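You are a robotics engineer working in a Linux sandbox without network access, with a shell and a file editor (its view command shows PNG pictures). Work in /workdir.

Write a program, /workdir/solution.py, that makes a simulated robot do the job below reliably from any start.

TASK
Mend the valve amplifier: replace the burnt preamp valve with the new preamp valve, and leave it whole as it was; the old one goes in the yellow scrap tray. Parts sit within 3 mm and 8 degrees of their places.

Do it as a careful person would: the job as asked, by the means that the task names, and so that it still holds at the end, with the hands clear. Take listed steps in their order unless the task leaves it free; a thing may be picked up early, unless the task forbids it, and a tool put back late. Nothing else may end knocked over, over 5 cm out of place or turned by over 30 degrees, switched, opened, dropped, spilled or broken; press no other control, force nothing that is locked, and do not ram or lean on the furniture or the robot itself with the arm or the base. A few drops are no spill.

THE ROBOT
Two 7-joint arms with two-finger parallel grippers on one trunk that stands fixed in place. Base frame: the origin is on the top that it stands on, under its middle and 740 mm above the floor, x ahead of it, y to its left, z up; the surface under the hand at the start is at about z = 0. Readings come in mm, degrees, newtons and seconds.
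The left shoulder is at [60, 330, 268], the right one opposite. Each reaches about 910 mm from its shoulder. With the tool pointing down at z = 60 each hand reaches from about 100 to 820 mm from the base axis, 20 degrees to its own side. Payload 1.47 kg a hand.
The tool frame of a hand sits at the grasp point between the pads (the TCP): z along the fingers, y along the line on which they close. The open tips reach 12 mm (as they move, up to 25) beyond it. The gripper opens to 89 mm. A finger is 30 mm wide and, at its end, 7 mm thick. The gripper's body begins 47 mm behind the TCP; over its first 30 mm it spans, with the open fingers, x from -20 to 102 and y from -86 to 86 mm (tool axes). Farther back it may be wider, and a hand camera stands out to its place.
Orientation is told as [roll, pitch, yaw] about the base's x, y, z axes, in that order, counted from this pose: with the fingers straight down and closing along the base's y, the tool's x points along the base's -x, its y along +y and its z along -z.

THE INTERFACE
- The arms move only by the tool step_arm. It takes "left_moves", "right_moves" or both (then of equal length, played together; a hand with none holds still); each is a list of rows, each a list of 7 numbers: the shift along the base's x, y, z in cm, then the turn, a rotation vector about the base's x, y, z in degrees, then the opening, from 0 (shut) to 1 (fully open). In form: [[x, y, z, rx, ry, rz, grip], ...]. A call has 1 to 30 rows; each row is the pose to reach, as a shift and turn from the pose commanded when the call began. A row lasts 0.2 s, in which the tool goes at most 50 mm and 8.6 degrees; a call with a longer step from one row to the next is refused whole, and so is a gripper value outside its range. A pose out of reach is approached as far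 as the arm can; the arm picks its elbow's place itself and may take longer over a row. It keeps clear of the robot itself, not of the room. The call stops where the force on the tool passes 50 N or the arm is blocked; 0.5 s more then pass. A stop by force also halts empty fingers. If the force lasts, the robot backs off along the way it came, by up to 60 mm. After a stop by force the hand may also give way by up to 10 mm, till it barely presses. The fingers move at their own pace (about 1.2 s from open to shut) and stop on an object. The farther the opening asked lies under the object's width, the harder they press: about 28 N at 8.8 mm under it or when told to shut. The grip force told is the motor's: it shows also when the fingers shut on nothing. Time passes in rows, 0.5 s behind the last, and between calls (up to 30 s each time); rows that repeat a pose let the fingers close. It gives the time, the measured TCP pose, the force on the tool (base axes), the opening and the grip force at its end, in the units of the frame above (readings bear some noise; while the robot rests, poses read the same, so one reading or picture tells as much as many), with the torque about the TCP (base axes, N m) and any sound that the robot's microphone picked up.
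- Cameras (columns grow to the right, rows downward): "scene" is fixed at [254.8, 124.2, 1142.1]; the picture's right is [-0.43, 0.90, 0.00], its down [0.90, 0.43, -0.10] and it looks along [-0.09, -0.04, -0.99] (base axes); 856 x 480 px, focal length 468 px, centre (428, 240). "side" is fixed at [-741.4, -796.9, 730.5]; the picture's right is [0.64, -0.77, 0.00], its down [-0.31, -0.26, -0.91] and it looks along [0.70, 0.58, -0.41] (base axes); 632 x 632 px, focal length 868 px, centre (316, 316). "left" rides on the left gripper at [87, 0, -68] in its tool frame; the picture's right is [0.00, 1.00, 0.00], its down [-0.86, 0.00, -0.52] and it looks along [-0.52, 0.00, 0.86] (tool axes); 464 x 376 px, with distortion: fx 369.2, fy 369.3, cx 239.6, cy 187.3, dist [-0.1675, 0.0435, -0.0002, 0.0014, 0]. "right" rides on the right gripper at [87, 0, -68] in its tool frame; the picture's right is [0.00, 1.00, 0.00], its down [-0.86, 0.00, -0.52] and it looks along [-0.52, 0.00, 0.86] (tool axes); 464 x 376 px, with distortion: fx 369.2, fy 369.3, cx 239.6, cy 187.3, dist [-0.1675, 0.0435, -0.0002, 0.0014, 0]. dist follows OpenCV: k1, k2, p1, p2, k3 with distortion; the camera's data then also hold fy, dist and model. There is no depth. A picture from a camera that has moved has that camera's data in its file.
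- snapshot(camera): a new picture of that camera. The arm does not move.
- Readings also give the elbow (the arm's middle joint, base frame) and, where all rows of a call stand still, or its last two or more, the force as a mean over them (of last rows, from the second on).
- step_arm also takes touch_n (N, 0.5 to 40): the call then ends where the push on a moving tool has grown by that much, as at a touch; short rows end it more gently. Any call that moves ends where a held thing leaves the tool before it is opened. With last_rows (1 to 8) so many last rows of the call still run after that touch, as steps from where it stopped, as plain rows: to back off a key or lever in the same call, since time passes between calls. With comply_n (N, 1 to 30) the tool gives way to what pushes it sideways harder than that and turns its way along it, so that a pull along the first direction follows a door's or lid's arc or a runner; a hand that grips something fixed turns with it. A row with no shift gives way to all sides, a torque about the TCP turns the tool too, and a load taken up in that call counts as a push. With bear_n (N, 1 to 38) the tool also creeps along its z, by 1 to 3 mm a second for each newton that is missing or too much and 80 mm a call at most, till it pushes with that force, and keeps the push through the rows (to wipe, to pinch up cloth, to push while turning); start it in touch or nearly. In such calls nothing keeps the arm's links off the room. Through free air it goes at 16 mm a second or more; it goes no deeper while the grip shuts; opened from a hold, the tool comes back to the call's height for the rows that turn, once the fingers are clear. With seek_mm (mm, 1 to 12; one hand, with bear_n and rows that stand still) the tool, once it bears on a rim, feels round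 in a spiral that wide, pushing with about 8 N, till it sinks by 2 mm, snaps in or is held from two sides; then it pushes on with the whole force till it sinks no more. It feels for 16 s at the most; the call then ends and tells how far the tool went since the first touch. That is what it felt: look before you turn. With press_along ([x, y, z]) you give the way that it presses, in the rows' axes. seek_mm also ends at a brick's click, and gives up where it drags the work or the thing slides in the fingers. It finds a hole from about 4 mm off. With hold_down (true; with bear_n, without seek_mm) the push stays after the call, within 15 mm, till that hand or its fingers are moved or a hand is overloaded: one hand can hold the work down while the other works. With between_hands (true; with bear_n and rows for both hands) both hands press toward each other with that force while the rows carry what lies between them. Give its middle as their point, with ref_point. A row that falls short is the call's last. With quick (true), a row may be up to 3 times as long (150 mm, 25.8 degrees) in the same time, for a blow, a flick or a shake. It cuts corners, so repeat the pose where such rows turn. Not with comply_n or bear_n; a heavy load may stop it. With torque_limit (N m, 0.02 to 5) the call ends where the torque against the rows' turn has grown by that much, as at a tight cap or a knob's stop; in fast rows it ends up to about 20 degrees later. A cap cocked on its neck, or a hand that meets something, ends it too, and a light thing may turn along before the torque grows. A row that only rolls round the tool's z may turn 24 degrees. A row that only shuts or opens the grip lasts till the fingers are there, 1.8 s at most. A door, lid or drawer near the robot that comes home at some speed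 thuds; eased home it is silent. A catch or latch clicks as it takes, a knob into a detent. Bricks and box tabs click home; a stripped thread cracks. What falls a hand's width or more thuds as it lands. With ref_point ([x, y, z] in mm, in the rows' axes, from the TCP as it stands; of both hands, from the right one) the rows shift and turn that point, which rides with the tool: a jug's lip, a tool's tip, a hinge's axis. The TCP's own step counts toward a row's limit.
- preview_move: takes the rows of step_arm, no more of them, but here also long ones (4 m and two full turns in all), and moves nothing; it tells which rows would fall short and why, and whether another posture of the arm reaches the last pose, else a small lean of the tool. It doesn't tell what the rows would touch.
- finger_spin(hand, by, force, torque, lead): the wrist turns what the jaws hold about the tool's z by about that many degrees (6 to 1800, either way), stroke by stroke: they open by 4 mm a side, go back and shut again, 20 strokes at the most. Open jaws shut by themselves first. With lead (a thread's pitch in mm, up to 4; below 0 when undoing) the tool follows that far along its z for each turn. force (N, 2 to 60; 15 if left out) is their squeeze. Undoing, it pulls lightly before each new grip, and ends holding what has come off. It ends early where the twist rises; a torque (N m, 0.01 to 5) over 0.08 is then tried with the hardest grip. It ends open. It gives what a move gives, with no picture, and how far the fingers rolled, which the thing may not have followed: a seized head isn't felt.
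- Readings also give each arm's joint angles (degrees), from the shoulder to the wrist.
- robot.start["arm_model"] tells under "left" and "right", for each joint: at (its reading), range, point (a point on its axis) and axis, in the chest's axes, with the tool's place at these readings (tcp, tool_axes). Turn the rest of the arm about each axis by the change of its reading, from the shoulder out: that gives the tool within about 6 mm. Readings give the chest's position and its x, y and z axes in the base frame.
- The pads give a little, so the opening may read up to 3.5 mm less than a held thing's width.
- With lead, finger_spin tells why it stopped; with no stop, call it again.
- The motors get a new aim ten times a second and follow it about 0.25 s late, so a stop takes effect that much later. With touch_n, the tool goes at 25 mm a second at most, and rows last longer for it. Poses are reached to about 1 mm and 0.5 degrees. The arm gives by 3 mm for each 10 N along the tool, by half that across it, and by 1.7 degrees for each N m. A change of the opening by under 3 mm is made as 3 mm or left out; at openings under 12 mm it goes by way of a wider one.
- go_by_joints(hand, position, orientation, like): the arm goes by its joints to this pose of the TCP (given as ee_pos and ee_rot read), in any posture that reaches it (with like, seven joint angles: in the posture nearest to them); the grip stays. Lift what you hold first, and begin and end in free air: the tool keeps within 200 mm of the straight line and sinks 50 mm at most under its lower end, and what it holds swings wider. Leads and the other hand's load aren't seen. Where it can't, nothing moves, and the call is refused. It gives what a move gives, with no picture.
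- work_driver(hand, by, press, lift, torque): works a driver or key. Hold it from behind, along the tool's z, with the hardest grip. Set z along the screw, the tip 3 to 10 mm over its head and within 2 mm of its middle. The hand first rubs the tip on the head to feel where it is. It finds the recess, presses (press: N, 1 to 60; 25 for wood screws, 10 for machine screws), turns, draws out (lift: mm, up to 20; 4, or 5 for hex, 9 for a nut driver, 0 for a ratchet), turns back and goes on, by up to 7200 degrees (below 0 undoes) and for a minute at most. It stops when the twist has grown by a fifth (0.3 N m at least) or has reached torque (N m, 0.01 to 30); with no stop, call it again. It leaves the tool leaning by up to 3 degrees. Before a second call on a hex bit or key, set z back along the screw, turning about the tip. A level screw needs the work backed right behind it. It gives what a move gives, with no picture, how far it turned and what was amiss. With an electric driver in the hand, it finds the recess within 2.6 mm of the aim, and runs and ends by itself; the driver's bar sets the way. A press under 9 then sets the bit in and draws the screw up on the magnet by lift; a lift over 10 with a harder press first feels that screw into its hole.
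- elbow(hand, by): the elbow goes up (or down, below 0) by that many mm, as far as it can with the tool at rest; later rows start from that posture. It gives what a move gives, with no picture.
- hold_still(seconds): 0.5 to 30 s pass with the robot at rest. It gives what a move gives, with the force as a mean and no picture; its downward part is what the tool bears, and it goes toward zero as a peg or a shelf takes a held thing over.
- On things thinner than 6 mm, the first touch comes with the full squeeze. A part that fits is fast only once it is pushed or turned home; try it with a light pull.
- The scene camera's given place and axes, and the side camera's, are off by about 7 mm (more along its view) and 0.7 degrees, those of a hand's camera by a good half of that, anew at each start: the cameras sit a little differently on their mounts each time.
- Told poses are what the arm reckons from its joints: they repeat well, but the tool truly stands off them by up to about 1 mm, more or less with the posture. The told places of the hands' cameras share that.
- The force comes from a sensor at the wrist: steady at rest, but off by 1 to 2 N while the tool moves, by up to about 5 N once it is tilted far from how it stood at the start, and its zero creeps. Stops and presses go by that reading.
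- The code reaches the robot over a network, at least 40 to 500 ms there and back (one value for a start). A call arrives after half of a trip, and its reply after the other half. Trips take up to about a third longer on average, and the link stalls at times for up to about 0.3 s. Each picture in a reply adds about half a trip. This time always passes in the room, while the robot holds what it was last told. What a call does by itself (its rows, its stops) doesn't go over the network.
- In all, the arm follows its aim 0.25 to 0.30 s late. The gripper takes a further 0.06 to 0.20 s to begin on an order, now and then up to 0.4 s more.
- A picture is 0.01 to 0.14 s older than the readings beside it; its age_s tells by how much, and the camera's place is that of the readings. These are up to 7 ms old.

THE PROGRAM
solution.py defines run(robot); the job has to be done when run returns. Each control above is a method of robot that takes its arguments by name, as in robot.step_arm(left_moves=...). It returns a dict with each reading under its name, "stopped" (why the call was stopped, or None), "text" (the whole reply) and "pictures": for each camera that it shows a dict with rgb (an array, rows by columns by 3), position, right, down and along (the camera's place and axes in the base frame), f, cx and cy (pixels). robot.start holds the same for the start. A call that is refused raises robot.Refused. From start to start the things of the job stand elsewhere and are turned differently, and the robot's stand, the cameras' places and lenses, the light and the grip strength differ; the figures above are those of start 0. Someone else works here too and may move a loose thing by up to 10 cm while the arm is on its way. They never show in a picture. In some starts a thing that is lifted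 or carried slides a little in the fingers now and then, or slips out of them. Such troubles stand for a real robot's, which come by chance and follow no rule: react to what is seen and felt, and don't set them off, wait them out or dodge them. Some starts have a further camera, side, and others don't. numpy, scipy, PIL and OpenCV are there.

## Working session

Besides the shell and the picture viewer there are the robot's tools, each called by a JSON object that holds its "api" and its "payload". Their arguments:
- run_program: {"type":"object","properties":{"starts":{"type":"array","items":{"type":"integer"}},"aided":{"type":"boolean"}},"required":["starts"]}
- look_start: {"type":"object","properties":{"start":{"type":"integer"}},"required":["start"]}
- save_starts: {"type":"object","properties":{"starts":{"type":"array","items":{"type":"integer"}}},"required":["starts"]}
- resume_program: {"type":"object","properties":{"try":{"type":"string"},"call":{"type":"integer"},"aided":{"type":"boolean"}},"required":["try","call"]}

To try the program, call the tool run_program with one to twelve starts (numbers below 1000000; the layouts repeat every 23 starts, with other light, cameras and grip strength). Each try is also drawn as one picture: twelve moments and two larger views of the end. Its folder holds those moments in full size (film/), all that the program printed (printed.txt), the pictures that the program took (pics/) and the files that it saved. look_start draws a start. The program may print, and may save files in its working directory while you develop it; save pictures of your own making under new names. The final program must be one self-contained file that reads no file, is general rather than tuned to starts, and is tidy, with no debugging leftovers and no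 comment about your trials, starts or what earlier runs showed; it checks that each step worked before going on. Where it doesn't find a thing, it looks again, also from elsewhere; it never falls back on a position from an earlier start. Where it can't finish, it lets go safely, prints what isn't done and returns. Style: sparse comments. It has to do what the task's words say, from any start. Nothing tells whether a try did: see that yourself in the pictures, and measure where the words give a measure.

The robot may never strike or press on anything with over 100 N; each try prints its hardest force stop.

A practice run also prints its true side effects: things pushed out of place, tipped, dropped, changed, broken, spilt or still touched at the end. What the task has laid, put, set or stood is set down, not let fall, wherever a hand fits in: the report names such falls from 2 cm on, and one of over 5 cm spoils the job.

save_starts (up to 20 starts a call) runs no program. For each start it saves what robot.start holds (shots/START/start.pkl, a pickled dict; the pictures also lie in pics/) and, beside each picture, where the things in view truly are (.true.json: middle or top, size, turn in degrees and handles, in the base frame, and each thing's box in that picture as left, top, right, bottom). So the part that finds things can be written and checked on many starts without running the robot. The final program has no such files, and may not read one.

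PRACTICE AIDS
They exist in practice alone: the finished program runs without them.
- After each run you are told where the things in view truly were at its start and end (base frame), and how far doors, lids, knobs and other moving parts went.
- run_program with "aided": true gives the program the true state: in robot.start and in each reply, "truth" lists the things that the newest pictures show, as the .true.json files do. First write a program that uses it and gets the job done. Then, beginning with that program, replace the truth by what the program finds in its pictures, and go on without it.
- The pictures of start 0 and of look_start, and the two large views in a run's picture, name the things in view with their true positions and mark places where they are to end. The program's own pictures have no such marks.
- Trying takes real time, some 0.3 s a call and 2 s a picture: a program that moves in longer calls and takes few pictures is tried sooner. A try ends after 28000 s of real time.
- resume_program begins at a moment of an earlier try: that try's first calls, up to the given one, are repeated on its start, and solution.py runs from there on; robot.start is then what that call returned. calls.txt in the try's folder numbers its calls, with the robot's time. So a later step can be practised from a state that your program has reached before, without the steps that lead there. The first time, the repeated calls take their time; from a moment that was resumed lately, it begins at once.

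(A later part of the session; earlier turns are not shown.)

{"api": "run_program", "payload": {"starts": [78,79,80,81,82,83], "aided": true}}

```text
start 78: the program ran to its end; ended at 589 s after 357 calls; force stops 0; side effects: none; picture: runs/027_start78/film.png
truly, at the start (base frame, mm): new preamp valve middle [69.0, -158.0, 39.0], turned 141.0 degrees; power valve middle [135.0, 20.0, 100.0], turned -90.0 degrees; valve shield middle [135.0, 76.0, 89.0], turned -90.0 degrees; valve cage middle [135.0, 20.0, 115.0], turned -90.0 degrees; yellow scrap tray top [265.0, -332.0, 4.0], turned 90.0 degrees; amplifier leaflet middle [462.0, 165.0, 133.0], turned -102.0 degrees; blue harness lead middle [449.0, -169.0, 2.0]; blue mini plug middle [374.0, -152.0, 5.0], turned 90.0 degrees; blue mini plug middle [374.0, -188.0, 5.0], turned 90.0 degrees; yellow scrap tray middle [265.0, -332.0, 13.0], turned -90.0 degrees; blue mini plug middle [374.0, -258.0, 5.0], turned 90.0 degrees; blue mini plug middle [374.0, -292.0, 5.0], turned 90.0 degrees; blue mini plug middle [374.0, -222.0, 5.0], turned 90.0 degrees; blue mini plug middle [374.0, -328.0, 5.0], turned 90.0 degrees; blue harness lead middle [449.0, -239.0, 2.0]
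truly, at the end (base frame, mm): new preamp valve middle [135.0, 76.0, 89.0], turned -90.0 degrees; power valve middle [135.0, 20.0, 100.0], turned -90.0 degrees; rectifier valve middle [135.0, -36.0, 96.0], turned -90.0 degrees; valve shield middle [213.0, 273.0, 13.0], turned -140.0 degrees; valve cage middle [291.0, 488.0, 55.0], turned -90.0 degrees; burnt preamp valve middle [267.0, -330.0, 31.0], turned -130.0 degrees; yellow scrap tray top [265.0, -332.0, 4.0], turned 90.0 degrees; amplifier leaflet middle [462.0, 165.0, 133.0], turned -102.0 degrees; valve amplifier middle [158.0, 20.0, 59.0], turned -90.0 degrees; red mini plug middle [374.0, 512.0, 5.0], turned 90.0 degrees; red mini plug middle [374.0, 548.0, 5.0], turned 90.0 degrees
Trouble: the arm was stopped on its way.
Trouble: the shield is not where it was seen.
Trouble: the shield is not where it was seen.
Trouble: the shield is not where it was seen.
Not done: put the shield back, put the cage back.

start 79: the program ran to its end; ended at 327 s after 170 calls; force stops 0; side effects: none; picture: runs/027_start79/film.png
truly, at the start (base frame, mm): new preamp valve middle [42.0, -174.0, 27.0], turned 100.0 degrees; valve cage middle [135.0, 70.0, 115.0], turned -90.0 degrees; yellow scrap tray top [265.0, -282.0, 4.0], turned 90.0 degrees; amplifier leaflet middle [445.0, 136.0, 133.0], turned -90.0 degrees; blue mini plug middle [374.0, -102.0, 5.0], turned 90.0 degrees; blue mini plug middle [374.0, -138.0, 5.0], turned 90.0 degrees; blue mini plug middle [374.0, -172.0, 5.0], turned 90.0 degrees; blue harness lead middle [449.0, -120.0, 2.0]; blue mini plug middle [374.0, -208.0, 5.0], turned 90.0 degrees; blue harness lead middle [449.0, -190.0, 2.0]; blue mini plug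 middle [374.0, -242.0, 5.0], turned 90.0 degrees; blue mini plug middle [374.0, -278.0, 5.0], turned 90.0 degrees; blue harness lead middle [449.0, -260.0, 2.0]; yellow scrap tray middle [265.0, -282.0, 13.0], turned -90.0 degrees; valve amplifier middle [158.0, 70.0, 59.0], turned -90.0 degrees
truly, at the end (base frame, mm): new preamp valve middle [135.0, 126.0, 89.0], turned -89.0 degrees; valve cage middle [135.0, 70.0, 115.0], turned -90.0 degrees; burnt preamp valve middle [267.0, -283.0, 31.0], turned -118.0 degrees; yellow scrap tray top [265.0, -282.0, 4.0], turned 90.0 degrees; valve amplifier middle [158.0, 70.0, 59.0], turned -90.0 degrees; amplifier leaflet middle [445.0, 136.0, 133.0], turned -90.0 degrees; spare valve board middle [98.0, -213.0, 11.0], turned -103.0 degrees; blue mini plug middle [374.0, -102.0, 5.0], turned 90.0 degrees; blue mini plug middle [374.0, -138.0, 5.0], turned 90.0 degrees
The amplifier is mended.

start 80: the program ran to its end; ended at 387 s after 191 calls; force stops 0; side effects: none; picture: runs/027_start80/film.png
truly, at the start (base frame, mm): new preamp valve middle [159.0, -254.0, 39.0], turned 90.0 degrees; power valve middle [135.0, 20.0, 100.0], turned -90.0 degrees; rectifier valve middle [135.0, -36.0, 96.0], turned -90.0 degrees; valve shield middle [135.0, 76.0, 89.0], turned -90.0 degrees; valve cage middle [135.0, 20.0, 115.0], turned -90.0 degrees; yellow scrap tray top [265.0, -332.0, 4.0], turned 90.0 degrees; amplifier leaflet middle [451.0, 173.0, 133.0], turned -104.0 degrees; valve amplifier middle [158.0, 20.0, 59.0], turned -90.0 degrees; blue mini plug middle [374.0, -152.0, 5.0], turned 90.0 degrees; blue harness lead middle [449.0, -169.0, 2.0]; blue mini plug middle [374.0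, -188.0, 5.0], turned 90.0 degrees; blue mini plug middle [374.0, -222.0, 5.0], turned 90.0 degrees; yellow scrap tray middle [265.0, -332.0, 13.0], turned -90.0 degrees; blue mini plug middle [374.0, -258.0, 5.0], turned 90.0 degrees; blue mini plug middle [374.0, -292.0, 5.0], turned 90.0 degrees; blue harness lead middle [449.0, -239.0, 2.0]
truly, at the end (base frame, mm): power valve middle [135.0, 20.0, 100.0], turned -90.0 degrees; rectifier valve middle [135.0, -36.0, 96.0], turned -90.0 degrees; valve shield middle [135.0, 76.0, 89.0], turned -92.0 degrees; valve cage middle [135.0, 20.0, 115.0], turned -90.0 degrees; burnt preamp valve middle [267.0, -330.0, 31.0], turned -118.0 degrees; yellow scrap tray top [265.0, -332.0, 4.0], turned 90.0 degrees; valve amplifier middle [158.0, 20.0, 59.0], turned -90.0 degrees; spare valve board middle [124.0, -209.0, 11.0], turned -83.0 degrees; amplifier leaflet middle [451.0, 173.0, 133.0], turned -104.0 degrees; blue mini plug middle [374.0, -152.0, 5.0], turned 90.0 degrees; blue mini plug middle [374.0, -188.0, 5.0], turned 90.0 degrees
The amplifier is mended.

start 81: the program ran to its end; ended at 316 s after 190 calls; force stops 0; side effects: none; picture: runs/027_start81/film.png
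truly, at the start (base frame, mm): new preamp valve middle [143.0, -159.0, 27.0], turned 72.0 degrees; valve cage middle [135.0, 20.0, 115.0], turned -90.0 degrees; yellow scrap tray top [265.0, -332.0, 4.0], turned 90.0 degrees; amplifier leaflet middle [447.0, 134.0, 133.0], turned -90.0 degrees; valve amplifier middle [158.0, 20.0, 59.0], turned -90.0 degrees; blue mini plug middle [374.0, -222.0, 5.0], turned 90.0 degrees; blue mini plug middle [374.0, -188.0, 5.0], turned 90.0 degrees; blue mini plug middle [374.0, -258.0, 5.0], turned 90.0 degrees; blue mini plug middle [374.0, -152.0, 5.0], turned 90.0 degrees; blue mini plug middle [374.0, -292.0, 5.0], turned 90.0 degrees; blue mini plug middle [374.0, -328.0, 5.0], turned 90.0 degrees; yellow scrap tray middle [265.0, -332.0, 13.0], turned -90.0 degrees
truly, at the end (base frame, mm): new preamp valve middle [135.0, 76.0, 89.0], turned -90.0 degrees; valve cage middle [135.0, 20.0, 115.0], turned -90.0 degrees; burnt preamp valve middle [264.0, -333.0, 31.0], turned -118.0 degrees; yellow scrap tray top [265.0, -332.0, 4.0], turned 90.0 degrees; valve amplifier middle [158.0, 20.0, 59.0], turned -90.0 degrees; spare valve board middle [88.0, -187.0, 11.0], turned -88.0 degrees; amplifier leaflet middle [447.0, 134.0, 133.0], turned -90.0 degrees; blue mini plug middle [374.0, -152.0, 5.0], turned 90.0 degrees; blue mini plug middle [374.0, -188.0, 5.0], turned 90.0 degrees
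The amplifier is mended.

start 82: the program ran to its end; ended at 359 s after 186 calls; force stops 0; side effects: none; picture: runs/027_start82/film.png
truly, at the start (base frame, mm): new preamp valve middle [120.0, -114.0, 39.0], turned -14.0 degrees; power valve middle [135.0, 70.0, 100.0], turned -90.0 degrees; rectifier valve middle [135.0, 14.0, 96.0], turned -90.0 degrees; valve shield middle [135.0, 126.0, 89.0], turned -90.0 degrees; valve cage middle [135.0, 70.0, 115.0], turned -90.0 degrees; yellow scrap tray top [265.0, -282.0, 4.0], turned 90.0 degrees; amplifier leaflet middle [458.0, 160.0, 133.0], turned -72.0 degrees; blue mini plug middle [374.0, -172.0, 5.0], turned 90.0 degrees; blue mini plug middle [374.0, -138.0, 5.0], turned 90.0 degrees; blue mini plug middle [374.0, -208.0, 5.0], turned 90.0 degrees; blue mini plug middle [374.0, -102.0, 5.0], turned 90.0 degrees; blue mini plug middle [374.0, -242.0, 5.0], turned 90.0 degrees; blue harness lead middle [449.0, -189.0, 2.0]; blue harness lead middle [449.0, -119.0, 2.0]; blue mini plug middle [374.0, -278.0, 5.0], turned 90.0 degrees; valve amplifier middle [158.0, 70.0, 59.0], turned -90.0 degrees
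truly, at the end (base frame, mm): new preamp valve middle [135.0, 126.0, 89.0], turned -90.0 degrees; power valve middle [135.0, 70.0, 100.0], turned -90.0 degrees; rectifier valve middle [135.0, 14.0, 96.0], turned -90.0 degrees; valve shield middle [135.0, 126.0, 89.0], turned -100.0 degrees; valve cage middle [135.0, 70.0, 115.0], turned -90.0 degrees; burnt preamp valve middle [268.0, -282.0, 31.0], turned -133.0 degrees; yellow scrap tray top [265.0, -282.0, 4.0], turned 90.0 degrees; valve amplifier middle [158.0, 70.0, 59.0], turned -90.0 degrees; spare valve board middle [95.0, -155.0, 11.0], turned -86.0 degrees; amplifier leaflet middle [458.0, 160.0, 133.0], turned -72.0 degrees; blue mini plug middle [374.0, -138.0, 5.0], turned 90.0 degrees
Trouble: the cage did not come up.
The amplifier is mended.

start 83: the program ran to its end; ended at 318 s after 191 calls; force stops 0; side effects: none; picture: runs/027_start83/film.png
truly, at the start (base frame, mm): new preamp valve middle [117.0, -235.0, 39.0], turned 1.0 degrees; valve cage middle [135.0, 20.0, 115.0], turned -90.0 degrees; yellow scrap tray top [265.0, -332.0, 4.0], turned 90.0 degrees; amplifier leaflet middle [447.0, 83.0, 133.0], turned -87.0 degrees; blue mini plug middle [374.0, -258.0, 5.0], turned 90.0 degrees; blue mini plug middle [374.0, -222.0, 5.0], turned 90.0 degrees; blue mini plug middle [374.0, -152.0, 5.0], turned 90.0 degrees; blue harness lead middle [449.0, -169.0, 2.0]; blue mini plug middle [374.0, -292.0, 5.0], turned 90.0 degrees; blue mini plug middle [374.0, -188.0, 5.0], turned 90.0 degrees; yellow scrap tray middle [265.0, -332.0, 13.0], turned -90.0 degrees; blue mini plug middle [374.0, -328.0, 5.0], turned 90.0 degrees; blue harness lead middle [449.0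, -239.0, 2.0]; valve amplifier middle [158.0, 20.0, 59.0], turned -90.0 degrees
truly, at the end (base frame, mm): new preamp valve middle [135.0, 76.0, 89.0], turned -89.0 degrees; valve cage middle [135.0, 20.0, 115.0], turned -90.0 degrees; burnt preamp valve middle [268.0, -331.0, 31.0], turned -118.0 degrees; yellow scrap tray top [265.0, -332.0, 4.0], turned 90.0 degrees; valve amplifier middle [158.0, 20.0, 59.0], turned -90.0 degrees; spare valve board middle [113.0, -206.0, 11.0], turned -97.0 degrees; amplifier leaflet middle [447.0, 83.0, 133.0], turned -87.0 degrees; blue mini plug middle [374.0, -152.0, 5.0], turned 90.0 degrees; blue mini plug middle [374.0, -188.0, 5.0], turned 90.0 degrees
The amplifier is mended.
```

```bash
cd /workdir/dev; cat /tmp/train_v.txt; cat p2_view.py p3_room.py
```

```text
Traceback (most recent call last):
  File "/workdir/dev/train2.py", line 81, in <module>
    with contextlib.redirect_stdout(io.StringIO() if i<n-1 else sys.stdout): mine(sys.argv[1],'-v' in sys.argv,([a[2:] for a in sys.argv if a.startswith('-k')]+[None])[0])
                                                                             ~~~~^^^^^^^^^^^^^^^^^^^^^^^^^^^^^^^^^^^^^^^^^^^^^^^^^^^^^^^^^^^^^^^^^^^^^^^^^^^^^^^^^^^^^^^^^^
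  File "/workdir/dev/train2.py", line 34, in mine
    S=f.seeds(150 if far else 60)
  File "<string>", line 734, in seeds
  File "<string>", line 257, in sample
ValueError: need at least one array to concatenate


def line(a, b, n=10):
    return np.linspace(np.array(a, float), np.array(b, float), n)


def thin_out(poses, step):
    """Keeps as few poses as make rows of a step's length without cutting corners."""
    points, kept = np.array([p for p, _ in poses]), [0]
    for i in range(2, len(poses)):
        run = points[kept[-1]:i + 1] - points[kept[-1]]
        length, turn = np.linalg.norm(run[-1]), np.linalg.norm(rotvec(poses[i][1] @ poses[kept[-1]][1].T))
        if length > step or turn > 8 or np.linalg.norm(np.cross(run, run[-1]), axis=1).max() > 3 * length:
            kept.append(i - 1)
    return [poses[i] for i in kept[1:]]


def frame(axis):
    """Axes, as columns, whose z is the given direction and whose y is level."""
    level = unit(np.cross(UP, axis) + [1e-9, 2e-9, 0])
    return np.c_[np.cross(level, axis), level, axis]


def circle(centre, axis, radius, n=28):
    angle = np.arange(n) * 2 * np.pi / n
    return centre + radius * np.c_[np.cos(angle), np.sin(angle)] @ frame(axis)[:, :2].T


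def rectangle(half, heights, n=9):
    """The four sides, anticlockwise from the one toward +x, each at its own height."""
    corners = np.array([[1, -1], [1, 1], [-1, 1], [-1, -1], [1, -1]]) * half
    return [line([*corners[i], z], [*corners[i + 1], z], n + 2)[1:-1] for i, z in enumerate(np.broadcast_to(heights, 4))]


def block_outline(pose, half, low, top, view, n=9):
    """What bounds a block seen from above: a side's lower edge if it faces the eye, else its upper edge."""
    eye = pose.inverse()(view.eye)[:2]
    return [pose(side) for side in rectangle(half, np.where(np.r_[eye, -eye] > np.r_[half, half], low, top), n)]


def sample(image, uv):
    flat = np.float32(uv).reshape(-1, 1, 2)
    parts = [cv2.remap(image, flat[i:i + 32000], None, cv2.INTER_LINEAR, borderMode=cv2.BORDER_CONSTANT)
             for i in range(0, len(flat), 32000)]
    return np.concatenate(parts).reshape(uv.shape[:-1] + image.shape[2:])


def tip_reach(opening):
    return np.interp(opening, [0, 20, 42, 65, OPEN], [25.3, 25.6, 24.2, 20, 12])


def hand_boxes(opening):
    """The hand as boxes (low corner, high corner) in tool axes; the first six are the fingers."""
    y, z = opening / 2, tip_reach(opening)
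    finger = [([-16, y, z - 42], [16, y + 7.5, z]), ([-9, y, z - 45], [9, y + 13, z - 12]),
              ([-21, y + 3, z - 58], [21, y + 22, z - 36])]
    links = [([-19, y + 3, z - 66], [19, y + 34, z - 52]), ([-19, 10, -68], [19, y + 46, z - 64])]
    mirror = lambda boxes: [([a[0], -b[1], a[2]], [b[0], -a[1], b[2]]) for a, b in boxes]
    body = [([-25, -55, -110], [25, 55, -47]), ([-38, -45, -300], [45, 45, -75]), ([-58, -18, -125], [0, 18, -85]),
            ([40, -20, -115], [75, 20, -85]), ([75, -16, -105], [113, 16, -68])]
    return np.array(finger + mirror(finger) + links + mirror(links) + body, float)


def box_points(low, high, step):
    axes = [np.linspace(a, b, int((b - a) / step) + 2) for a, b in zip(low, high)]
    points = np.stack(np.meshgrid(*axes), -1).reshape(-1, 3)
    return points[((points == low) | (points == high)).any(1)]


def camera_axes(picture):
    return np.array([picture[key] for key in ('right', 'down', 'along')], float).T


def light_and_hue(rgb):
    logs = np.log(np.float32(rgb) + 10)
    return logs @ np.float32(LIGHTER), logs[..., ::2] - logs[..., 1:2]


class View:
    """A hand-camera picture, taken at the tool pose p, T; mount is the camera's place and axes on the tool."""

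    def __init__(self, picture, p, T, mount, opening, grey=0.):
        self.K = np.array([[picture['f'], 0, picture['cx']], [0, picture.get('fy', picture['f']), picture['cy']], [0, 0, 1]])
        self.dist = np.array(picture.get('dist', np.zeros(5)), float)
        self.p, self.T, self.opening = p, T, opening
        self.eye, self.axes = p + T @ mount[0], T @ mount[1]
        self.rgb = cv2.GaussianBlur(np.float32(picture['rgb']), (0, 0), .7)
        self.light, self.hue = light_and_hue(self.rgb)
        self.hue -= grey
        self.clear = np.ones_like(self.light)
        for low, high in hand_boxes(opening)[:6]:
            corners = self.pixel(self.p + box_points(low, high, 15) @ self.T.T)
            cv2.fillConvexPoly(self.clear, cv2.convexHull(np.int32(corners.round())), 0)
        self.clear = cv2.erode(self.clear, np.ones((5, 5)), borderValue=0)

    def pixel(self, points):
        x, y, z = np.moveaxis((points - self.eye) @ self.axes, -1, 0)
        x, y = x / np.maximum(z, 1), y / np.maximum(z, 1)
        k1, k2, p1, p2, k3 = self.dist
        r = np.minimum(x * x + y * y, 1.2)
        scale = 1 + r * (k1 + r * (k2 + r * k3)) + 2 * (p1 * y + p2 * x)
        return np.stack([x * scale + p2 * r, y * scale + p1 * r], -1) * self.K.diagonal()[:2] + self.K[:2, 2]

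    def on_plane(self, uv, z):
        flat = cv2.undistortPoints(np.float64(uv).reshape(-1, 1, 2), self.K, self.dist)[:, 0]
        rays = np.c_[flat, np.ones(len(flat))] @ self.axes.T
        return self.eye + rays * (z - self.eye[2]) / np.minimum(rays[:, 2:], -.05)

    def mask(self, colour):
        red, blue = self.hue[..., 0], self.hue[..., 1]
        return {'red': (red > .13) & (blue > -.15), 'wood': (red > .05) & (blue < -.18) & (blue > -.5),
                'yellow': (red > .05) & (blue < -.48), 'green': red < -.25,
                'grey': (abs(red) < .09) & (abs(blue) < .14)}[colour]

    def edges(self, uv, colour, reach):
        """The strongest edge across each point of a curve; colour, if known, is what grows toward its left."""
        normals = unit(np.gradient(uv, axis=0))[:, ::-1] * [1, -1]
        steps = np.arange(-reach - 1, reach + 1.1, .5)
        across = uv[:, None] + steps[:, None] * normals[:, None]
        profile = np.sqrt(sample(self.rgb, across))
        change = profile[:, 2:] - profile[:, :-2]
        strength = np.sqrt((change ** 2).mean(-1)) if colour is None else change @ colour
        best = strength[:, 1:-1].argmax(1) + 1
        before, peak, after = (strength[np.arange(len(uv)), best + i] for i in (-1, 0, 1))
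        shift = steps[best + 1] + np.clip((after - before) / 4 / np.maximum(2 * peak - before - after, 1e-6), -.3, .3)
        seen = sample(self.clear, across[:, 2:-2]).min(1) > .5
        weight = np.clip(peak / .3 - .25, 0, 1) * (peak >= np.maximum(before, after))
        return normals, uv + shift[:, None] * normals, weight * seen, seen


def fit(views, outline, guess, spread, reaches=NEAR):
    """Pulls a model's outline onto the edges in the pictures; also tells the share of it that met an edge."""
    guess = x = np.array(guess, float)
    trace = lambda x: [(view, view.pixel(points), colour) for view in views for points, colour in outline(x, view)]
    for reach in reaches:
        found = [view.edges(uv, colour, reach) for view, uv, colour in trace(x)]
        normals, targets, weights, seen = map(np.concatenate, zip(*found))
        gaps = lambda x: ((np.concatenate([uv for _, uv, _ in trace(x)]) - targets) * normals).sum(1)
        gap, step = gaps(x), np.zeros(len(x))
        J = np.array([gaps(x + nudge) - gap for nudge in np.diag(spread) / 100]).T * 100
        for _ in range(6):
            JW = J.T * weights / (1 + (4 * (gap + J @ step) / reach) ** 2)
            step = -np.linalg.solve(JW @ J + np.eye(len(x)), JW @ gap + (x - guess) / spread)
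        x = x + step * spread
    return x, (weights * (abs(gaps(x)) < 1)).sum() / max(seen.sum(), len(seen) / 2)


def measure_mount(pictures, told):
    """Where the camera really sits on the hand, from the outline of the open fingers."""
    mean = dict(pictures[0], rgb=np.mean([np.sqrt(np.float32(picture['rgb'])) for picture in pictures], 0) ** 2)
    view = View(mean, np.zeros(3), np.eye(3), told, OPEN)
    view.clear[1:-1, 1:-1] = 1
    edges = [line([15.4, 6.9, -5], [15.4, 6.9, 8]), line([15.4, 5.3, 10.8], [15.4, 3, 10.8], 6),
             line([11, 0, 11.85], [-11, 0, 11.85]), line([-14.9, 0, 7], [-14.9, 0, -3], 6)]
    mount = lambda x: (told[0] + x[:3], spin(x[3:]) @ told[1])

    def outline(x, view):
        eye, axes = mount(x)
        return [(told[0] + ((edge + [0, OPEN / 2, 0]) * [1, side, 1] - eye) @ axes @ told[1].T, -side * LIGHTER)
                for side in (1, -1) for edge in edges]

    x, share = fit([view], outline, np.zeros(6), [8, 8, 8, .4, .4, .4], (30, 22, 15, 10, 6, 3, 2, 2))
    check(share > .7, 'the fingers are not to be seen')
    return mount(x)


class Room:
    """Height maps of the things on the table."""
    CELL, CORNER, EDGE, SHELVES = 3., np.array([-210., -570.]), -30, (4, 12, DECK)

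    def __init__(self):
        self.xy = self.CORNER + self.CELL * np.moveaxis(np.mgrid[:300, :480], 0, -1)
        self.things, self.top = {}, np.zeros(self.xy.shape[:2])
        self.bare = self.top > 0

    def block(self, pose, half, height):
        return height * (abs((self.xy - pose.p[:2]) @ pose.R[:2, :2]) < np.add(half, 1.5)).all(-1)

    def disc(self, centre, radius, height):
        return height * (np.linalg.norm(self.xy - centre[:2], axis=-1) < radius + 1.5)

    def put(self, name, *shapes):
        self.things[name] = np.max([0 * self.top, *shapes], 0)
        self.top = np.max(list(self.things.values()), 0)

    def cells(self, points):
        index = np.rint((points[..., :2] - self.CORNER) / self.CELL).astype(int)
        return tuple(np.moveaxis(np.clip(index, 0, np.subtract(self.top.shape, 1)), -1, 0))

    def stamp(self, part):
        points, heights = part.pose(part.points(2)), 0 * self.top
        np.maximum.at(heights, self.cells(points), points[:, 2])
        self.put(part.name, heights)

    def at(self, points):
        return self.top[self.cells(points)]

    def without(self, part):
        rest = copy.copy(self)
        rest.things = dict(self.things)
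        rest.put(part.name)
        return rest

    def widened(self, cells):
        wide = copy.copy(self)
        wide.top = ndimage.maximum_filter(self.top, 2 * cells + 1)
        return wide

    def depth(self, points):
        return (self.at(points) - points[..., 2]).max(-1)

    def in_sight(self, eye, points):
        steps = np.arange(12, 230, 12)[:, None]
        return self.depth(points[..., None, :] + unit(eye - points)[..., None, :] * steps) < 0

    def spread(self, view, image, z):
        """A picture laid out on the level z, and where it shows that level."""
        uv = view.pixel(np.dstack([self.xy, np.full(self.top.shape, z)]))
        seen = sample(view.clear, uv)
        return sample(np.float32(image), uv) * seen, seen

    def match(self, views, colour, z, half, within=True):
        """The rectangle that holds the most of a colour, with the least of it round about."""
        shown, seen = np.sum([self.spread(view, view.mask(colour), z) for view in views], 0)
        shown = shown / np.maximum(seen, 1) * within
        n = int(np.hypot(*half) / self.CELL) + 8
        offsets = self.CELL * np.moveaxis(np.mgrid[-n:n + 1, -n:n + 1], 0, -1)
        best = -1, None
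        for yaw in range(-90, 90, 4):
            beyond = (abs(offsets @ spin([0, 0, yaw])[:2, :2]) - half).max(-1)
            inner = np.clip(.5 - beyond / self.CELL, 0, 1)
            outer = (beyond < 15) - inner
            score = cv2.filter2D(shown, -1, inner / inner.sum() - .3 * outer / outer.sum())
            if score.max() > best[0]:
                best = score.max(), Pose().moved(*self.xy.reshape(-1, 2)[score.argmax()], 0, yaw)
        return best

    def scan(self, views):
        """Marks the bare table, and as a steep slope whatever bounds it at the back."""
        level, x = np.median(views[0].light[views[0].mask('grey')]), self.xy[..., 0]
        for view in views:
            calm = np.hypot(*np.gradient(cv2.GaussianBlur(view.light, (0, 0), 1))) < .035
            self.bare |= self.spread(view, view.mask('grey') & calm & (abs(view.light - level) < .45), 0)[0] > .9
        self.bare = ndimage.binary_closing(self.bare)
        unknown = ~self.bare & (self.widened(10).top == 0) & (x > 260) & (np.cumsum(self.bare & (x > 0), 0) > 15)
        depth = np.cumsum(np.cumsum(ndimage.uniform_filter(unknown * 1., 15) > .6, 0) > 0, 0) * self.CELL
        depth = ndimage.grey_closing(ndimage.grey_opening(depth, (1, 15)), (1, 41))
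        self.put('leaflet', np.minimum(2.3 * ndimage.maximum_filter(depth, 15), 285))
```

```bash
cd /workdir/dev; cat p3_sparts.py p3_tfind.py; cat p1_looks.py | head -c 1500
```

```text
class Part:
    """A thing of the job; its pose is that of the middle of its foot, with z toward its head."""
    # How far it may be off (mm along, degrees about x, y, z): where it rests, once gripped, after a carry, at home.
    RESTING, GRIPPED, CARRIED, SEATED = [3, 3, 0, 0, 0, 0], [2, .3, 0, 0, 0, 0], [1.5, .3, 3, 1, 4, 0], [.4, .4, 4, 0, 0, 0]

    def __init__(self, name, width, boxes):
        self.name, self.width, self.span, self.boxes = name, width, width, np.array(boxes, float)
        self.length = self.boxes[..., 2].max()
        self.pose, self.lost, self.marked = Pose(), False, False

    def points(self, step, margin=0):
        return np.concatenate([box_points(low - margin, high + margin, step) for low, high in self.boxes])

    def middle(self):
        return self.pose([0, 0, self.length / 2])

    def upright(self):
        return self.pose.R[2, 2] > .985

    def refit(self, views, spread, pivot=None, reaches=NEAR):
        """The pose that fits the views, free by spread in the pivot's axes, and the share of the outline that shows."""
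        pivot = pivot or self.pose.moved(0, 0, self.length)
        pose = lambda x: pivot @ Pose(x[:3], spin(x[3:])) @ pivot.inverse() @ self.pose
        x, share = fit(views, lambda x, view: self.outline(pose(x), view), np.zeros(6), np.add(spread, .01), reaches)
        log('refit', self.name, len(views), x, share)
        return pose(x), share


class Amplifier(Part):
    """Its frame lies on the table under the middle socket, x toward the back, y toward the preamp socket."""
    HALF, BACK, SOCKET = (70.5, 139.5), 29.5, 56

    def __init__(self):
        super().__init__('amplifier', 141, [([-41, -139.5, 0], [100, 139.5, DECK])])

    def outline(self, pose, view):
        chassis = block_outline(pose.moved(self.BACK, 0), self.HALF, [0, 0, DECK, 0], DECK, view, 14)
        return [(side, REDDER) for side in chassis] + [(pose(circle([71.5, -7.7, 111.4], UP, 13.9)), LIGHTER)]

    def heights(self, room):
        at = self.pose.moved
        blocks = [(self.BACK, 0, self.HALF, DECK), (-48, 19, (9, 36), 45), (71.5, 80, (23, 36), 119), (72, -88, (21, 27), 112)]
        discs = [(71.5, -7.7, 14, 112), (0, 101, 4, 80), (0, -101, 4, 80),
                 (0, 0, 3, 136), (0, 0, 10, 131), (0, -56, 3, 128), (0, -56, 10, 123)]
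        return ([room.block(at(x, y), half, z) for x, y, half, z in blocks]
                + [room.disc(at(x, y).p, radius, z) for x, y, radius, z in discs])


class Socket(Part):
    def __init__(self):
        super().__init__('socket', 23, [([-11, -11, 0], [11, 11, 8.3])])
        self.empty = False

    def outline(self, pose, view):
        mark = [(pose.moved(-19, 0)(side), LIGHTER) for side in rectangle((4.2, 1.7), .3, 5)]
        rims = [(pose(circle(UP * self.length, UP, radius)), side * LIGHTER) for radius, side in ((11.3, 1), (6.3, -1))]
        return mark + rims * self.empty


class Cage(Part):
    ROOF, GRIP, PUSH = 87, 116, 22
    RESTING, GRIPPED, CARRIED, SEATED = [3, 3, 0, 0, 0, 4], [2, .3, 0, 0, 0, 1], [1.5, .3, 3, 1, 4, 8], [.4, .4, 4, 0, 0, 2]

    def __init__(self):
        super().__init__('cage', 12, [([-33, -92, 0], [33, 92, self.ROOF]), ([-14, -111, 0], [14, 111, 4]),
                                      ([-6, -25, self.ROOF], [6, 25, 110])])

    def outline(self, pose, view):
        handle = block_outline(pose, (6, 25), self.ROOF + .5, 109.3, view)
        return [(side, WARMER) for side in handle] + [(pose(side), None) for side in rectangle((32.8, 92), self.ROOF, 16)]

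    def grasps(self):
        return [(0, self.width, self.pose([0, 0, self.GRIP]), self.pose.R @ tool(90))]


class Rod(Part):
    """A round part whose straight shank ends at the height top; base is the radius that it stands on."""

    def __init__(self, name, width, length, top, shank, base):
        super().__init__(name, width, [([-width / 2, -width / 2, 0], [width / 2, width / 2, length])])
        self.top, self.shank, self.base = top, shank, base
        self.domed, self.looks = top < length, LOOKS[name]

    def grasps(self):
        """Cost, width, place and axes of each grip; it is cheap to hold a rod so that it can be stood up."""
        options, shank = [], self.pose(np.arange(10, self.length - 12)[:, None] * UP)
        corners = np.concatenate([box_points(low, high, 300) for low, high in hand_boxes(self.width + 14)])
        leans = 0, -12, -24, -36, -46, -60, -75, -90, 15, 30, 45, 58, 68, 90
        for lean, yaw in product(leans, range(0, 360, 15 if self.upright() else 6)):
            T = self.pose.R @ tool(yaw, lean)
            tilt = np.degrees(np.arccos(np.clip(-T[2, 2], -1, 1)))
            if tilt > 50 or abs(T[2, 1]) > .45:
                continue
            cost = np.hypot(lean, tilt) + 40 * abs(T[2, 1]) + self.marked * min(abs(yaw - 180) / 10, 6)
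            for down, back in product((20, 31), (14, 17, 20, 21.5, 23, 26, 29)):
                p = self.pose([0, 0, self.length - down]) - T[:, 2] * back
                x, _, z = ((shank - p) @ T).T
                covered = ((abs(x) < 14) & (z < 21.8) & (z > -10)).sum()
                stands = (self.pose.inverse() @ Pose(p, T))(corners)[:, 2].min() > 4
                if covered >= 12:
                    options.append((cost + 100 * (not stands) + down / 3 + back / 2 + max(15 - covered, 0), self.width, p, T))
        for turn, lean in product((90, -90), (0, 10, -10, 20, -20, 30, -30)) if abs(self.pose.R[2, 2]) < .2 else ():
            T = tool(bearing(self.pose.R[:, 2]) + turn, lean)
            options += [(240 + abs(lean) + back, self.length, self.middle() - T[:, 2] * back, T) for back in (15, 17, 19)]
        return options


class Shield(Rod):
    GRIP, PUSH = 51, 20

    def __init__(self):
        super().__init__('shield', 26, 57, 57, 57, 13)

    def outline(self, pose, view):
        return [(pose(circle(UP * self.length, UP, radius)), colour) for radius, colour in ((13.1, None), (5.5, -LIGHTER))]


class Valve(Rod):
    """Once it is marked, its x axis points to the red stripe."""
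    GRIP, PUSH, SKIN = 48, 16, 10.7
    GRIPPED, CARRIED, SEATED = [2, 0, 0, 0, 0, 6], [0, 0, 3, 0, 0, 6], [0, 0, 4, 0, 0, 6]

    def __init__(self, name):
        super().__init__(name, 21, 54, 39.5, 32, 6)

    def outline(self, pose, view):
        stripe = pose @ Pose([self.SKIN, 0, 16], spin([0, 90, 0]))
        return [(stripe(side), REDDER) for side in rectangle((8.5, 1.25), 0, 6)]

    def find_stripe(self, views, room):
        """Turns the pose toward the narrow red ridge on the glass, if the views show one."""
        normals = circle(0, UP, 1, 180) @ frame(UP)
        skin = self.pose(self.SKIN * normals[:, None] + np.linspace(11, 21, 6)[:, None] * UP)
        ridges = []
        for view in views:
            uv = view.pixel(skin)
            red = sample(np.float32(view.hue[..., 0]), uv)
            ridge = np.median(red - np.maximum(np.roll(red, 8, 0), np.roll(red, -8, 0)), 1)
            facing = normals @ self.pose.R.T @ unit(view.eye - self.middle())
            seen = (sample(view.clear, uv).min(1) > .5) & room.in_sight(view.eye, skin[:, 2])
            ridges.append(ndimage.gaussian_filter1d(ridge, 1.5, mode='wrap') * seen * np.clip(5 * facing, 0, 1))
        turn = np.max(ridges, 0).argmax()
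        log('stripe', np.max(ridges, 1), 2 * turn)
        self.marked = np.max(ridges) > .15
        if self.marked:
            self.pose = self.pose.moved(0, 0, 0, 2 * turn)
        return self.marked


class Finder:
    """Scores guesses at a rod's pose by how its shape shows in some views.

    A guess is a row: x and y of the top of the shank, the level that the rod rests on, its bearing and its tilt."""

    def __init__(self, rod, views, room, near):
        self.rod, self.views, self.room, self.near = rod, views, room.without(rod), near
        self.props = self.room.widened(4)
        self.cues, self.bustle = [], []
        for view in views:
            scale = view.K[0, 0] / np.linalg.norm(view.eye - near)
            light = cv2.GaussianBlur(view.light, (0, 0), np.sqrt(max((.7 * scale) ** 2 - .5, .1)))
            slope = np.hypot(*np.gradient(light)) * scale
            self.cues.append(np.float32(np.dstack([light, slope / (slope + .045), view.hue])))
            plain = np.maximum(1 - np.linalg.norm(view.hue, axis=-1) / .4, 0)
            self.bustle.append(cv2.GaussianBlur(np.float32(self.cues[-1][..., 1] * plain), (0, 0), 7 * scale))

    def poses(self, guesses):
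        rod = self.rod
        x, y, level, yaw, tilt = guesses.T
        cos, sin, yaw = np.cos(np.radians(tilt)), np.sin(np.radians(tilt)), np.radians(yaw)
        rise = np.max([rod.top * cos + rod.base * sin, rod.shank * cos + rod.width / 2 * sin], 0)
        return np.c_[x, y, level + rise], np.c_[sin * np.cos(yaw), sin * np.sin(yaw), cos]

    def pose(self, guess):
        (head,), (axis,) = self.poses(guess[None])
        return Pose(head, frame(axis)).moved(0, 0, -self.rod.top)

    def guess(self, pose):
        head, axis = pose([0, 0, self.rod.top]), pose.R[:, 2]
        guess = np.array([[*head[:2], 0, bearing(axis), np.degrees(np.arccos(np.clip(axis[2], -1, 1)))]])
        guess[0, 4] = 0 if guess[0, 4] < 10 else 90 if guess[0, 4] > 82 else guess[0, 4]
        guess[0, 2] = head[2] - self.poses(guess)[0][0, 2]
        return guess

    def traits(self, view, cues, heads, axes):
        radius, shank, dome = self.rod.width / 2, self.rod.shank, self.rod.domed
        rays = unit(view.eye - heads)
        facing = (axes * rays).sum(1, keepdims=True)
        across = unit(np.cross(axes, rays) + 1e-6)
        head, foot, right, ahead = (view.pixel(heads + offset) @ [[1], [1j]] for offset in
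                                    (0, -shank * axes, radius * across, radius * np.cross(rays, across)))
        shrink = 1 / (1 + facing * shank / np.linalg.norm(view.eye - heads, axis=1, keepdims=True)) - 1

        def probe(down, x, y, image=cues):
            """The cues at a share of the way down the shank, and x, y radii to its side and toward its head."""
            z = head + (foot - head) * down + (1 + shrink * down) * ((right - head) * x + (ahead - head) * y)
            return sample(image, np.stack([z.real, z.imag], -1))

        def rims(gap):
            x, y = np.cos(np.linspace(.45, 2.7, 5)), np.sin(np.linspace(.45, 2.7, 5))
            return dict(side=probe(np.repeat([.1, .37, .63, .9], 2), np.tile([1, -1], 4) * (1 + gap), 0),
                        head=probe(0, x * (1 + gap), y * (np.maximum(abs(facing), dome) + gap)),
                        foot=probe(1, x * (1 + gap), -y * (abs(facing) + gap)), neck=probe(0, x * .85, -y * (facing + gap)))

        def front(down, x, depth=1., shift=0.):
            return probe(down, x, shift - facing * np.sqrt(depth ** 2 - x ** 2))

        def end(down, size):
            return probe(down, size * around[0], size * around[1] * abs(facing))[..., 0]

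        def comb(down):
            """How much more the light changes across the axis than along it."""
            light = probe(np.repeat([down - .05, down + .05], 9), np.tile(np.linspace(-.6, .6, 9), 2), 0)[..., 0].reshape(-1, 2, 9)
            return np.tanh((abs(np.diff(light, axis=2)).mean(1) - abs(np.diff(light, axis=1))[:, 0, 1:]) / .1)

        inner, outer, three = rims(-.26), rims(.28), np.array([-.45, 0, .45])
        around = np.cos(np.arange(6) * np.pi / 3), np.sin(np.arange(6) * np.pi / 3)
        cap = probe(0, .38 * around[0], .38 * around[1] + .25 * dome * (1 - abs(facing)))
        body = front(np.repeat([.25, .5, .7], 3), np.tile(three, 3))
        outside = np.concatenate([outer['side'], outer['head'], outer['foot']], 1)
        ground = np.median(outside[..., 0], 1)[:, None]
        found = dict(busy_cap=np.c_[cap[..., 1], inner['head'][..., 1]], busy_body=body[..., 1], busy_ground=outside[..., 1],
                     tint=np.minimum(np.linalg.norm(np.concatenate([cap, body], 1)[..., 2:], axis=-1) / .4, 1),
                     cap=np.tanh((cap[..., 0] - ground) / .4), band=np.tanh((body[:, :3, 0] - ground) / .4),
                     core=np.tanh((body[:, 3:, 0] - ground) / .4))
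        for name in inner:
            change = outer[name] - inner[name]
            found['dark_' + name] = np.tanh(change[..., 0] / .25)
            found['sharp_' + name] = np.tanh(abs(change[..., 0]) / .25 + abs(change[..., 2:]).sum(-1) / .25)
        sideways = np.clip(2.5 - 3 * abs(facing), 0, 1)
        if dome:
            rings = [front(np.repeat([.11, .84], 3), np.tile(three, 2), .86, shift)[..., 0] for shift in (0, -.2, .2)]
            pip = probe(-.37, np.array([0, -.55, .55]), 0)
            red = probe(np.repeat([.6, .8], 11), np.tile(np.linspace(-1.25, 1.25, 11), 2), 0)[..., 2].reshape(-1, 2, 11).mean(1)
            found.update(rings=np.tanh((rings[0] - (rings[1] + rings[2]) / 2) / .08),
                         pip=np.tanh((pip[:, 1:, 0].min(1, keepdims=True) - pip[:, :1, 0]) / .15) * sideways,
                         pins=comb(1.13) * sideways, comb_cap=comb(-.14) * sideways, busy_pins=probe(1.13, three, 0)[..., 1] * sideways,
                         busy_pip=(pip[:, :1, 1] - pip[:, 1:, 1]) * sideways, busy_beyond=probe(1.37, three, 0)[..., 1] * sideways,
                         dark_plate=np.tanh((front(.02, three)[..., 0] - front(-.1, three)[..., 0]) / .3) * sideways,
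                         bright_pins=np.tanh((probe(1.13, three, 0)[..., 0] - probe(.94, three, 0)[..., 0]) / .3) * sideways,
                         stripe=np.tanh((red[:, 1:-1] - np.maximum(red[:, 2:], red[:, :-2])).max(1, keepdims=True) / .15))
        else:
            found.update(hole=np.tanh((end(0, .72) - end(0, .15) - .2) / .4) * np.clip(3 * facing - .3, 0, 1),
                         mouth=np.tanh((end(1, 1.1) - end(1, .65)) / .3) * np.clip(-3 * facing - .3, 0, 1),
                         streak=np.tanh((body[..., 0].reshape(-1, 3, 3).max(2) - inner['side'][..., 0].mean(1)[:, None]) / .5))
        seen = probe(np.array([0, 0, 0, 1]), np.array([-1, 0, 1, 0]), np.array([0, 1, 0, 0]), view.clear).min(1) > .5
        return {name: values.mean(1) for name, values in found.items()}, seen & self.room.in_sight(view.eye, heads + 4 * UP)

    def mean_traits(self, guesses):
        found = [self.traits(view, cues, *self.poses(guesses)) for view, cues in zip(self.views, self.cues)]
        count = sum(seen for _, seen in found)
        return {name: sum(traits[name] * seen for traits, seen in found) / np.maximum(count, 1) for name in found[0][0]}, count

    def score(self, guesses):
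        traits, count = self.mean_traits(guesses)
        heads, axes = self.poses(guesses)
        level, tilt = guesses[:, 2], guesses[:, 4]
        score = np.where(tilt == 0, *(sum(weight * traits.get(name, 1) for name, weight in looks.items()) for looks in self.rod.looks))
        sunk = self.room.depth(heads[:, None] - axes[:, None] * self.rod.shank * [[0], [.5], [1]]) + 2
        unpropped = (tilt < 32) | (self.props.at(heads) < level + 8)
        seen = count / len(self.views)
        return (np.minimum(score, score * np.sqrt(seen)) - 3 * (1 - seen) - 9 * (seen == 0)
                - np.clip(sunk / 6, 0, 5) - (tilt % 90 > 0) * (.3 + 4 * unpropped) - (level > 30))

    def seeds(self, radius):
        xy = self.room.xy[(np.linalg.norm(self.room.xy - self.near[:2], axis=-1) < radius) & (self.room.xy[..., 0] > Room.EDGE)]
        top, seeds = self.room.at(xy), []
        places = np.r_[np.c_[xy, 0 * top][top < 30], np.c_[xy, top][np.isin(top, self.room.SHELVES)]]
        for tilt, turns in ((0, 1), (45, 10), (72, 14), (90, 20)):
            guesses = np.c_[places, np.full((len(places), 2), [0, tilt])]
            heads = self.poses(guesses)[0]
            seen = [sample(view.clear, view.pixel(heads)) * self.room.in_sight(view.eye, heads + 4 * UP) for view in self.views]
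            busy = sum(sample(image, view.pixel(heads)) * share for view, image, share in zip(self.views, self.bustle, seen))
            best = np.argsort(-busy / np.maximum(sum(seen), 1))[:900]
            seeds += [guesses[best] + [0, 0, 0, yaw, 0] for yaw in np.arange(turns) * 360 / turns]
        return np.concatenate(seeds)

    def refine(self, guesses, rounds=6, step=2.):
        """The best guesses after some rounds of trying out their neighbours, and their scores."""
        random = np.random.default_rng(0)
        for i in range(rounds):
            guesses = guesses[:max(120 >> i, 6)]
            nudges = random.normal(size=(len(guesses), 40, 5)) * [1, 1, 0, 4, 4] * step * .7 ** i
            nudges[:, 0] = 0
            nudges[..., 4] *= guesses[:, 4:] % 90 > 0
            tried = guesses[:, None] + nudges
            scores = self.score(tried.reshape(-1, 5)).reshape(len(guesses), -1)
            order = np.argsort(-scores.max(1))
            guesses, scores = tried[order, scores.argmax(1)[order]], scores.max(1)[order]
        return guesses, scores

    def search(self, radius):
        seeds = self.seeds(radius)
        return self.refine(seeds[np.argsort(-self.score(seeds))])


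LOOKS = {
    'new valve': (dict(busy_cap=4.8, busy_body=1.3, busy_ground=-4, tint=-6.9, band=-1.5, core=0.5, sharp_side=3.5, dark_head=4.6, sharp_head=5.3, dark_foot=-3.2, sharp_foot=5.7, dark_neck=2.5, sharp_neck=3.7, rings=1, busy_pins=-0.3, bias=-21.3),
                  dict(busy_cap=5.6, busy_body=-0.4, busy_ground=-1.3, tint=-4.7, cap=1.3, core=1.2, sharp_side=0.6, dark_head=4, sharp_head=3.5, dark_foot=0.7, sharp_foot=3.8, dark_neck=-0.3, sharp_neck=0.9, rings=6.2, pins=1.9, busy_pins=1.1, busy_pip=3.7, busy_beyond=-1.3, bright_pins=1.8, stripe=4.1, bias=-19.2)),
    'burnt valve': (dict(tint=1.4, cap=2.2, band=-1.9, core=-0.9, sharp_side=1.2, dark_head=-2.7, sharp_head=0.9, sharp_foot=1.3, dark_neck=-1.5, rings=3, bias=-12.2),
                    dict(cap=1.4, band=-3.4, dark_side=2.1, sharp_side=2.8, dark_head=-3.8, sharp_head=1.4, sharp_foot=1.7, dark_neck=-3, rings=-1.4, pip=-0.6, comb_cap=-1.8, busy_pins=0.9, busy_pip=1.9, bright_pins=0.5, stripe=1.9, bias=-18.2)),
    'shield': (dict(dark_side=-0.4, sharp_side=1.5, dark_head=-3.6, sharp_head=0.5, dark_neck=-3.8, sharp_neck=1.2, hole=5.2, streak=-0.5, bias=-11.1),
               dict(busy_body=1.5, tint=-0.8, cap=0.4, dark_side=-4.5, sharp_side=0.3, dark_head=-0.7, sharp_head=-1.5, dark_foot=-1.3, sharp_foot=3.2, dark_neck=0.8, sharp_neck=2.1, hole=4, mouth=5.7, streak=3, bias=-12.4))}
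```

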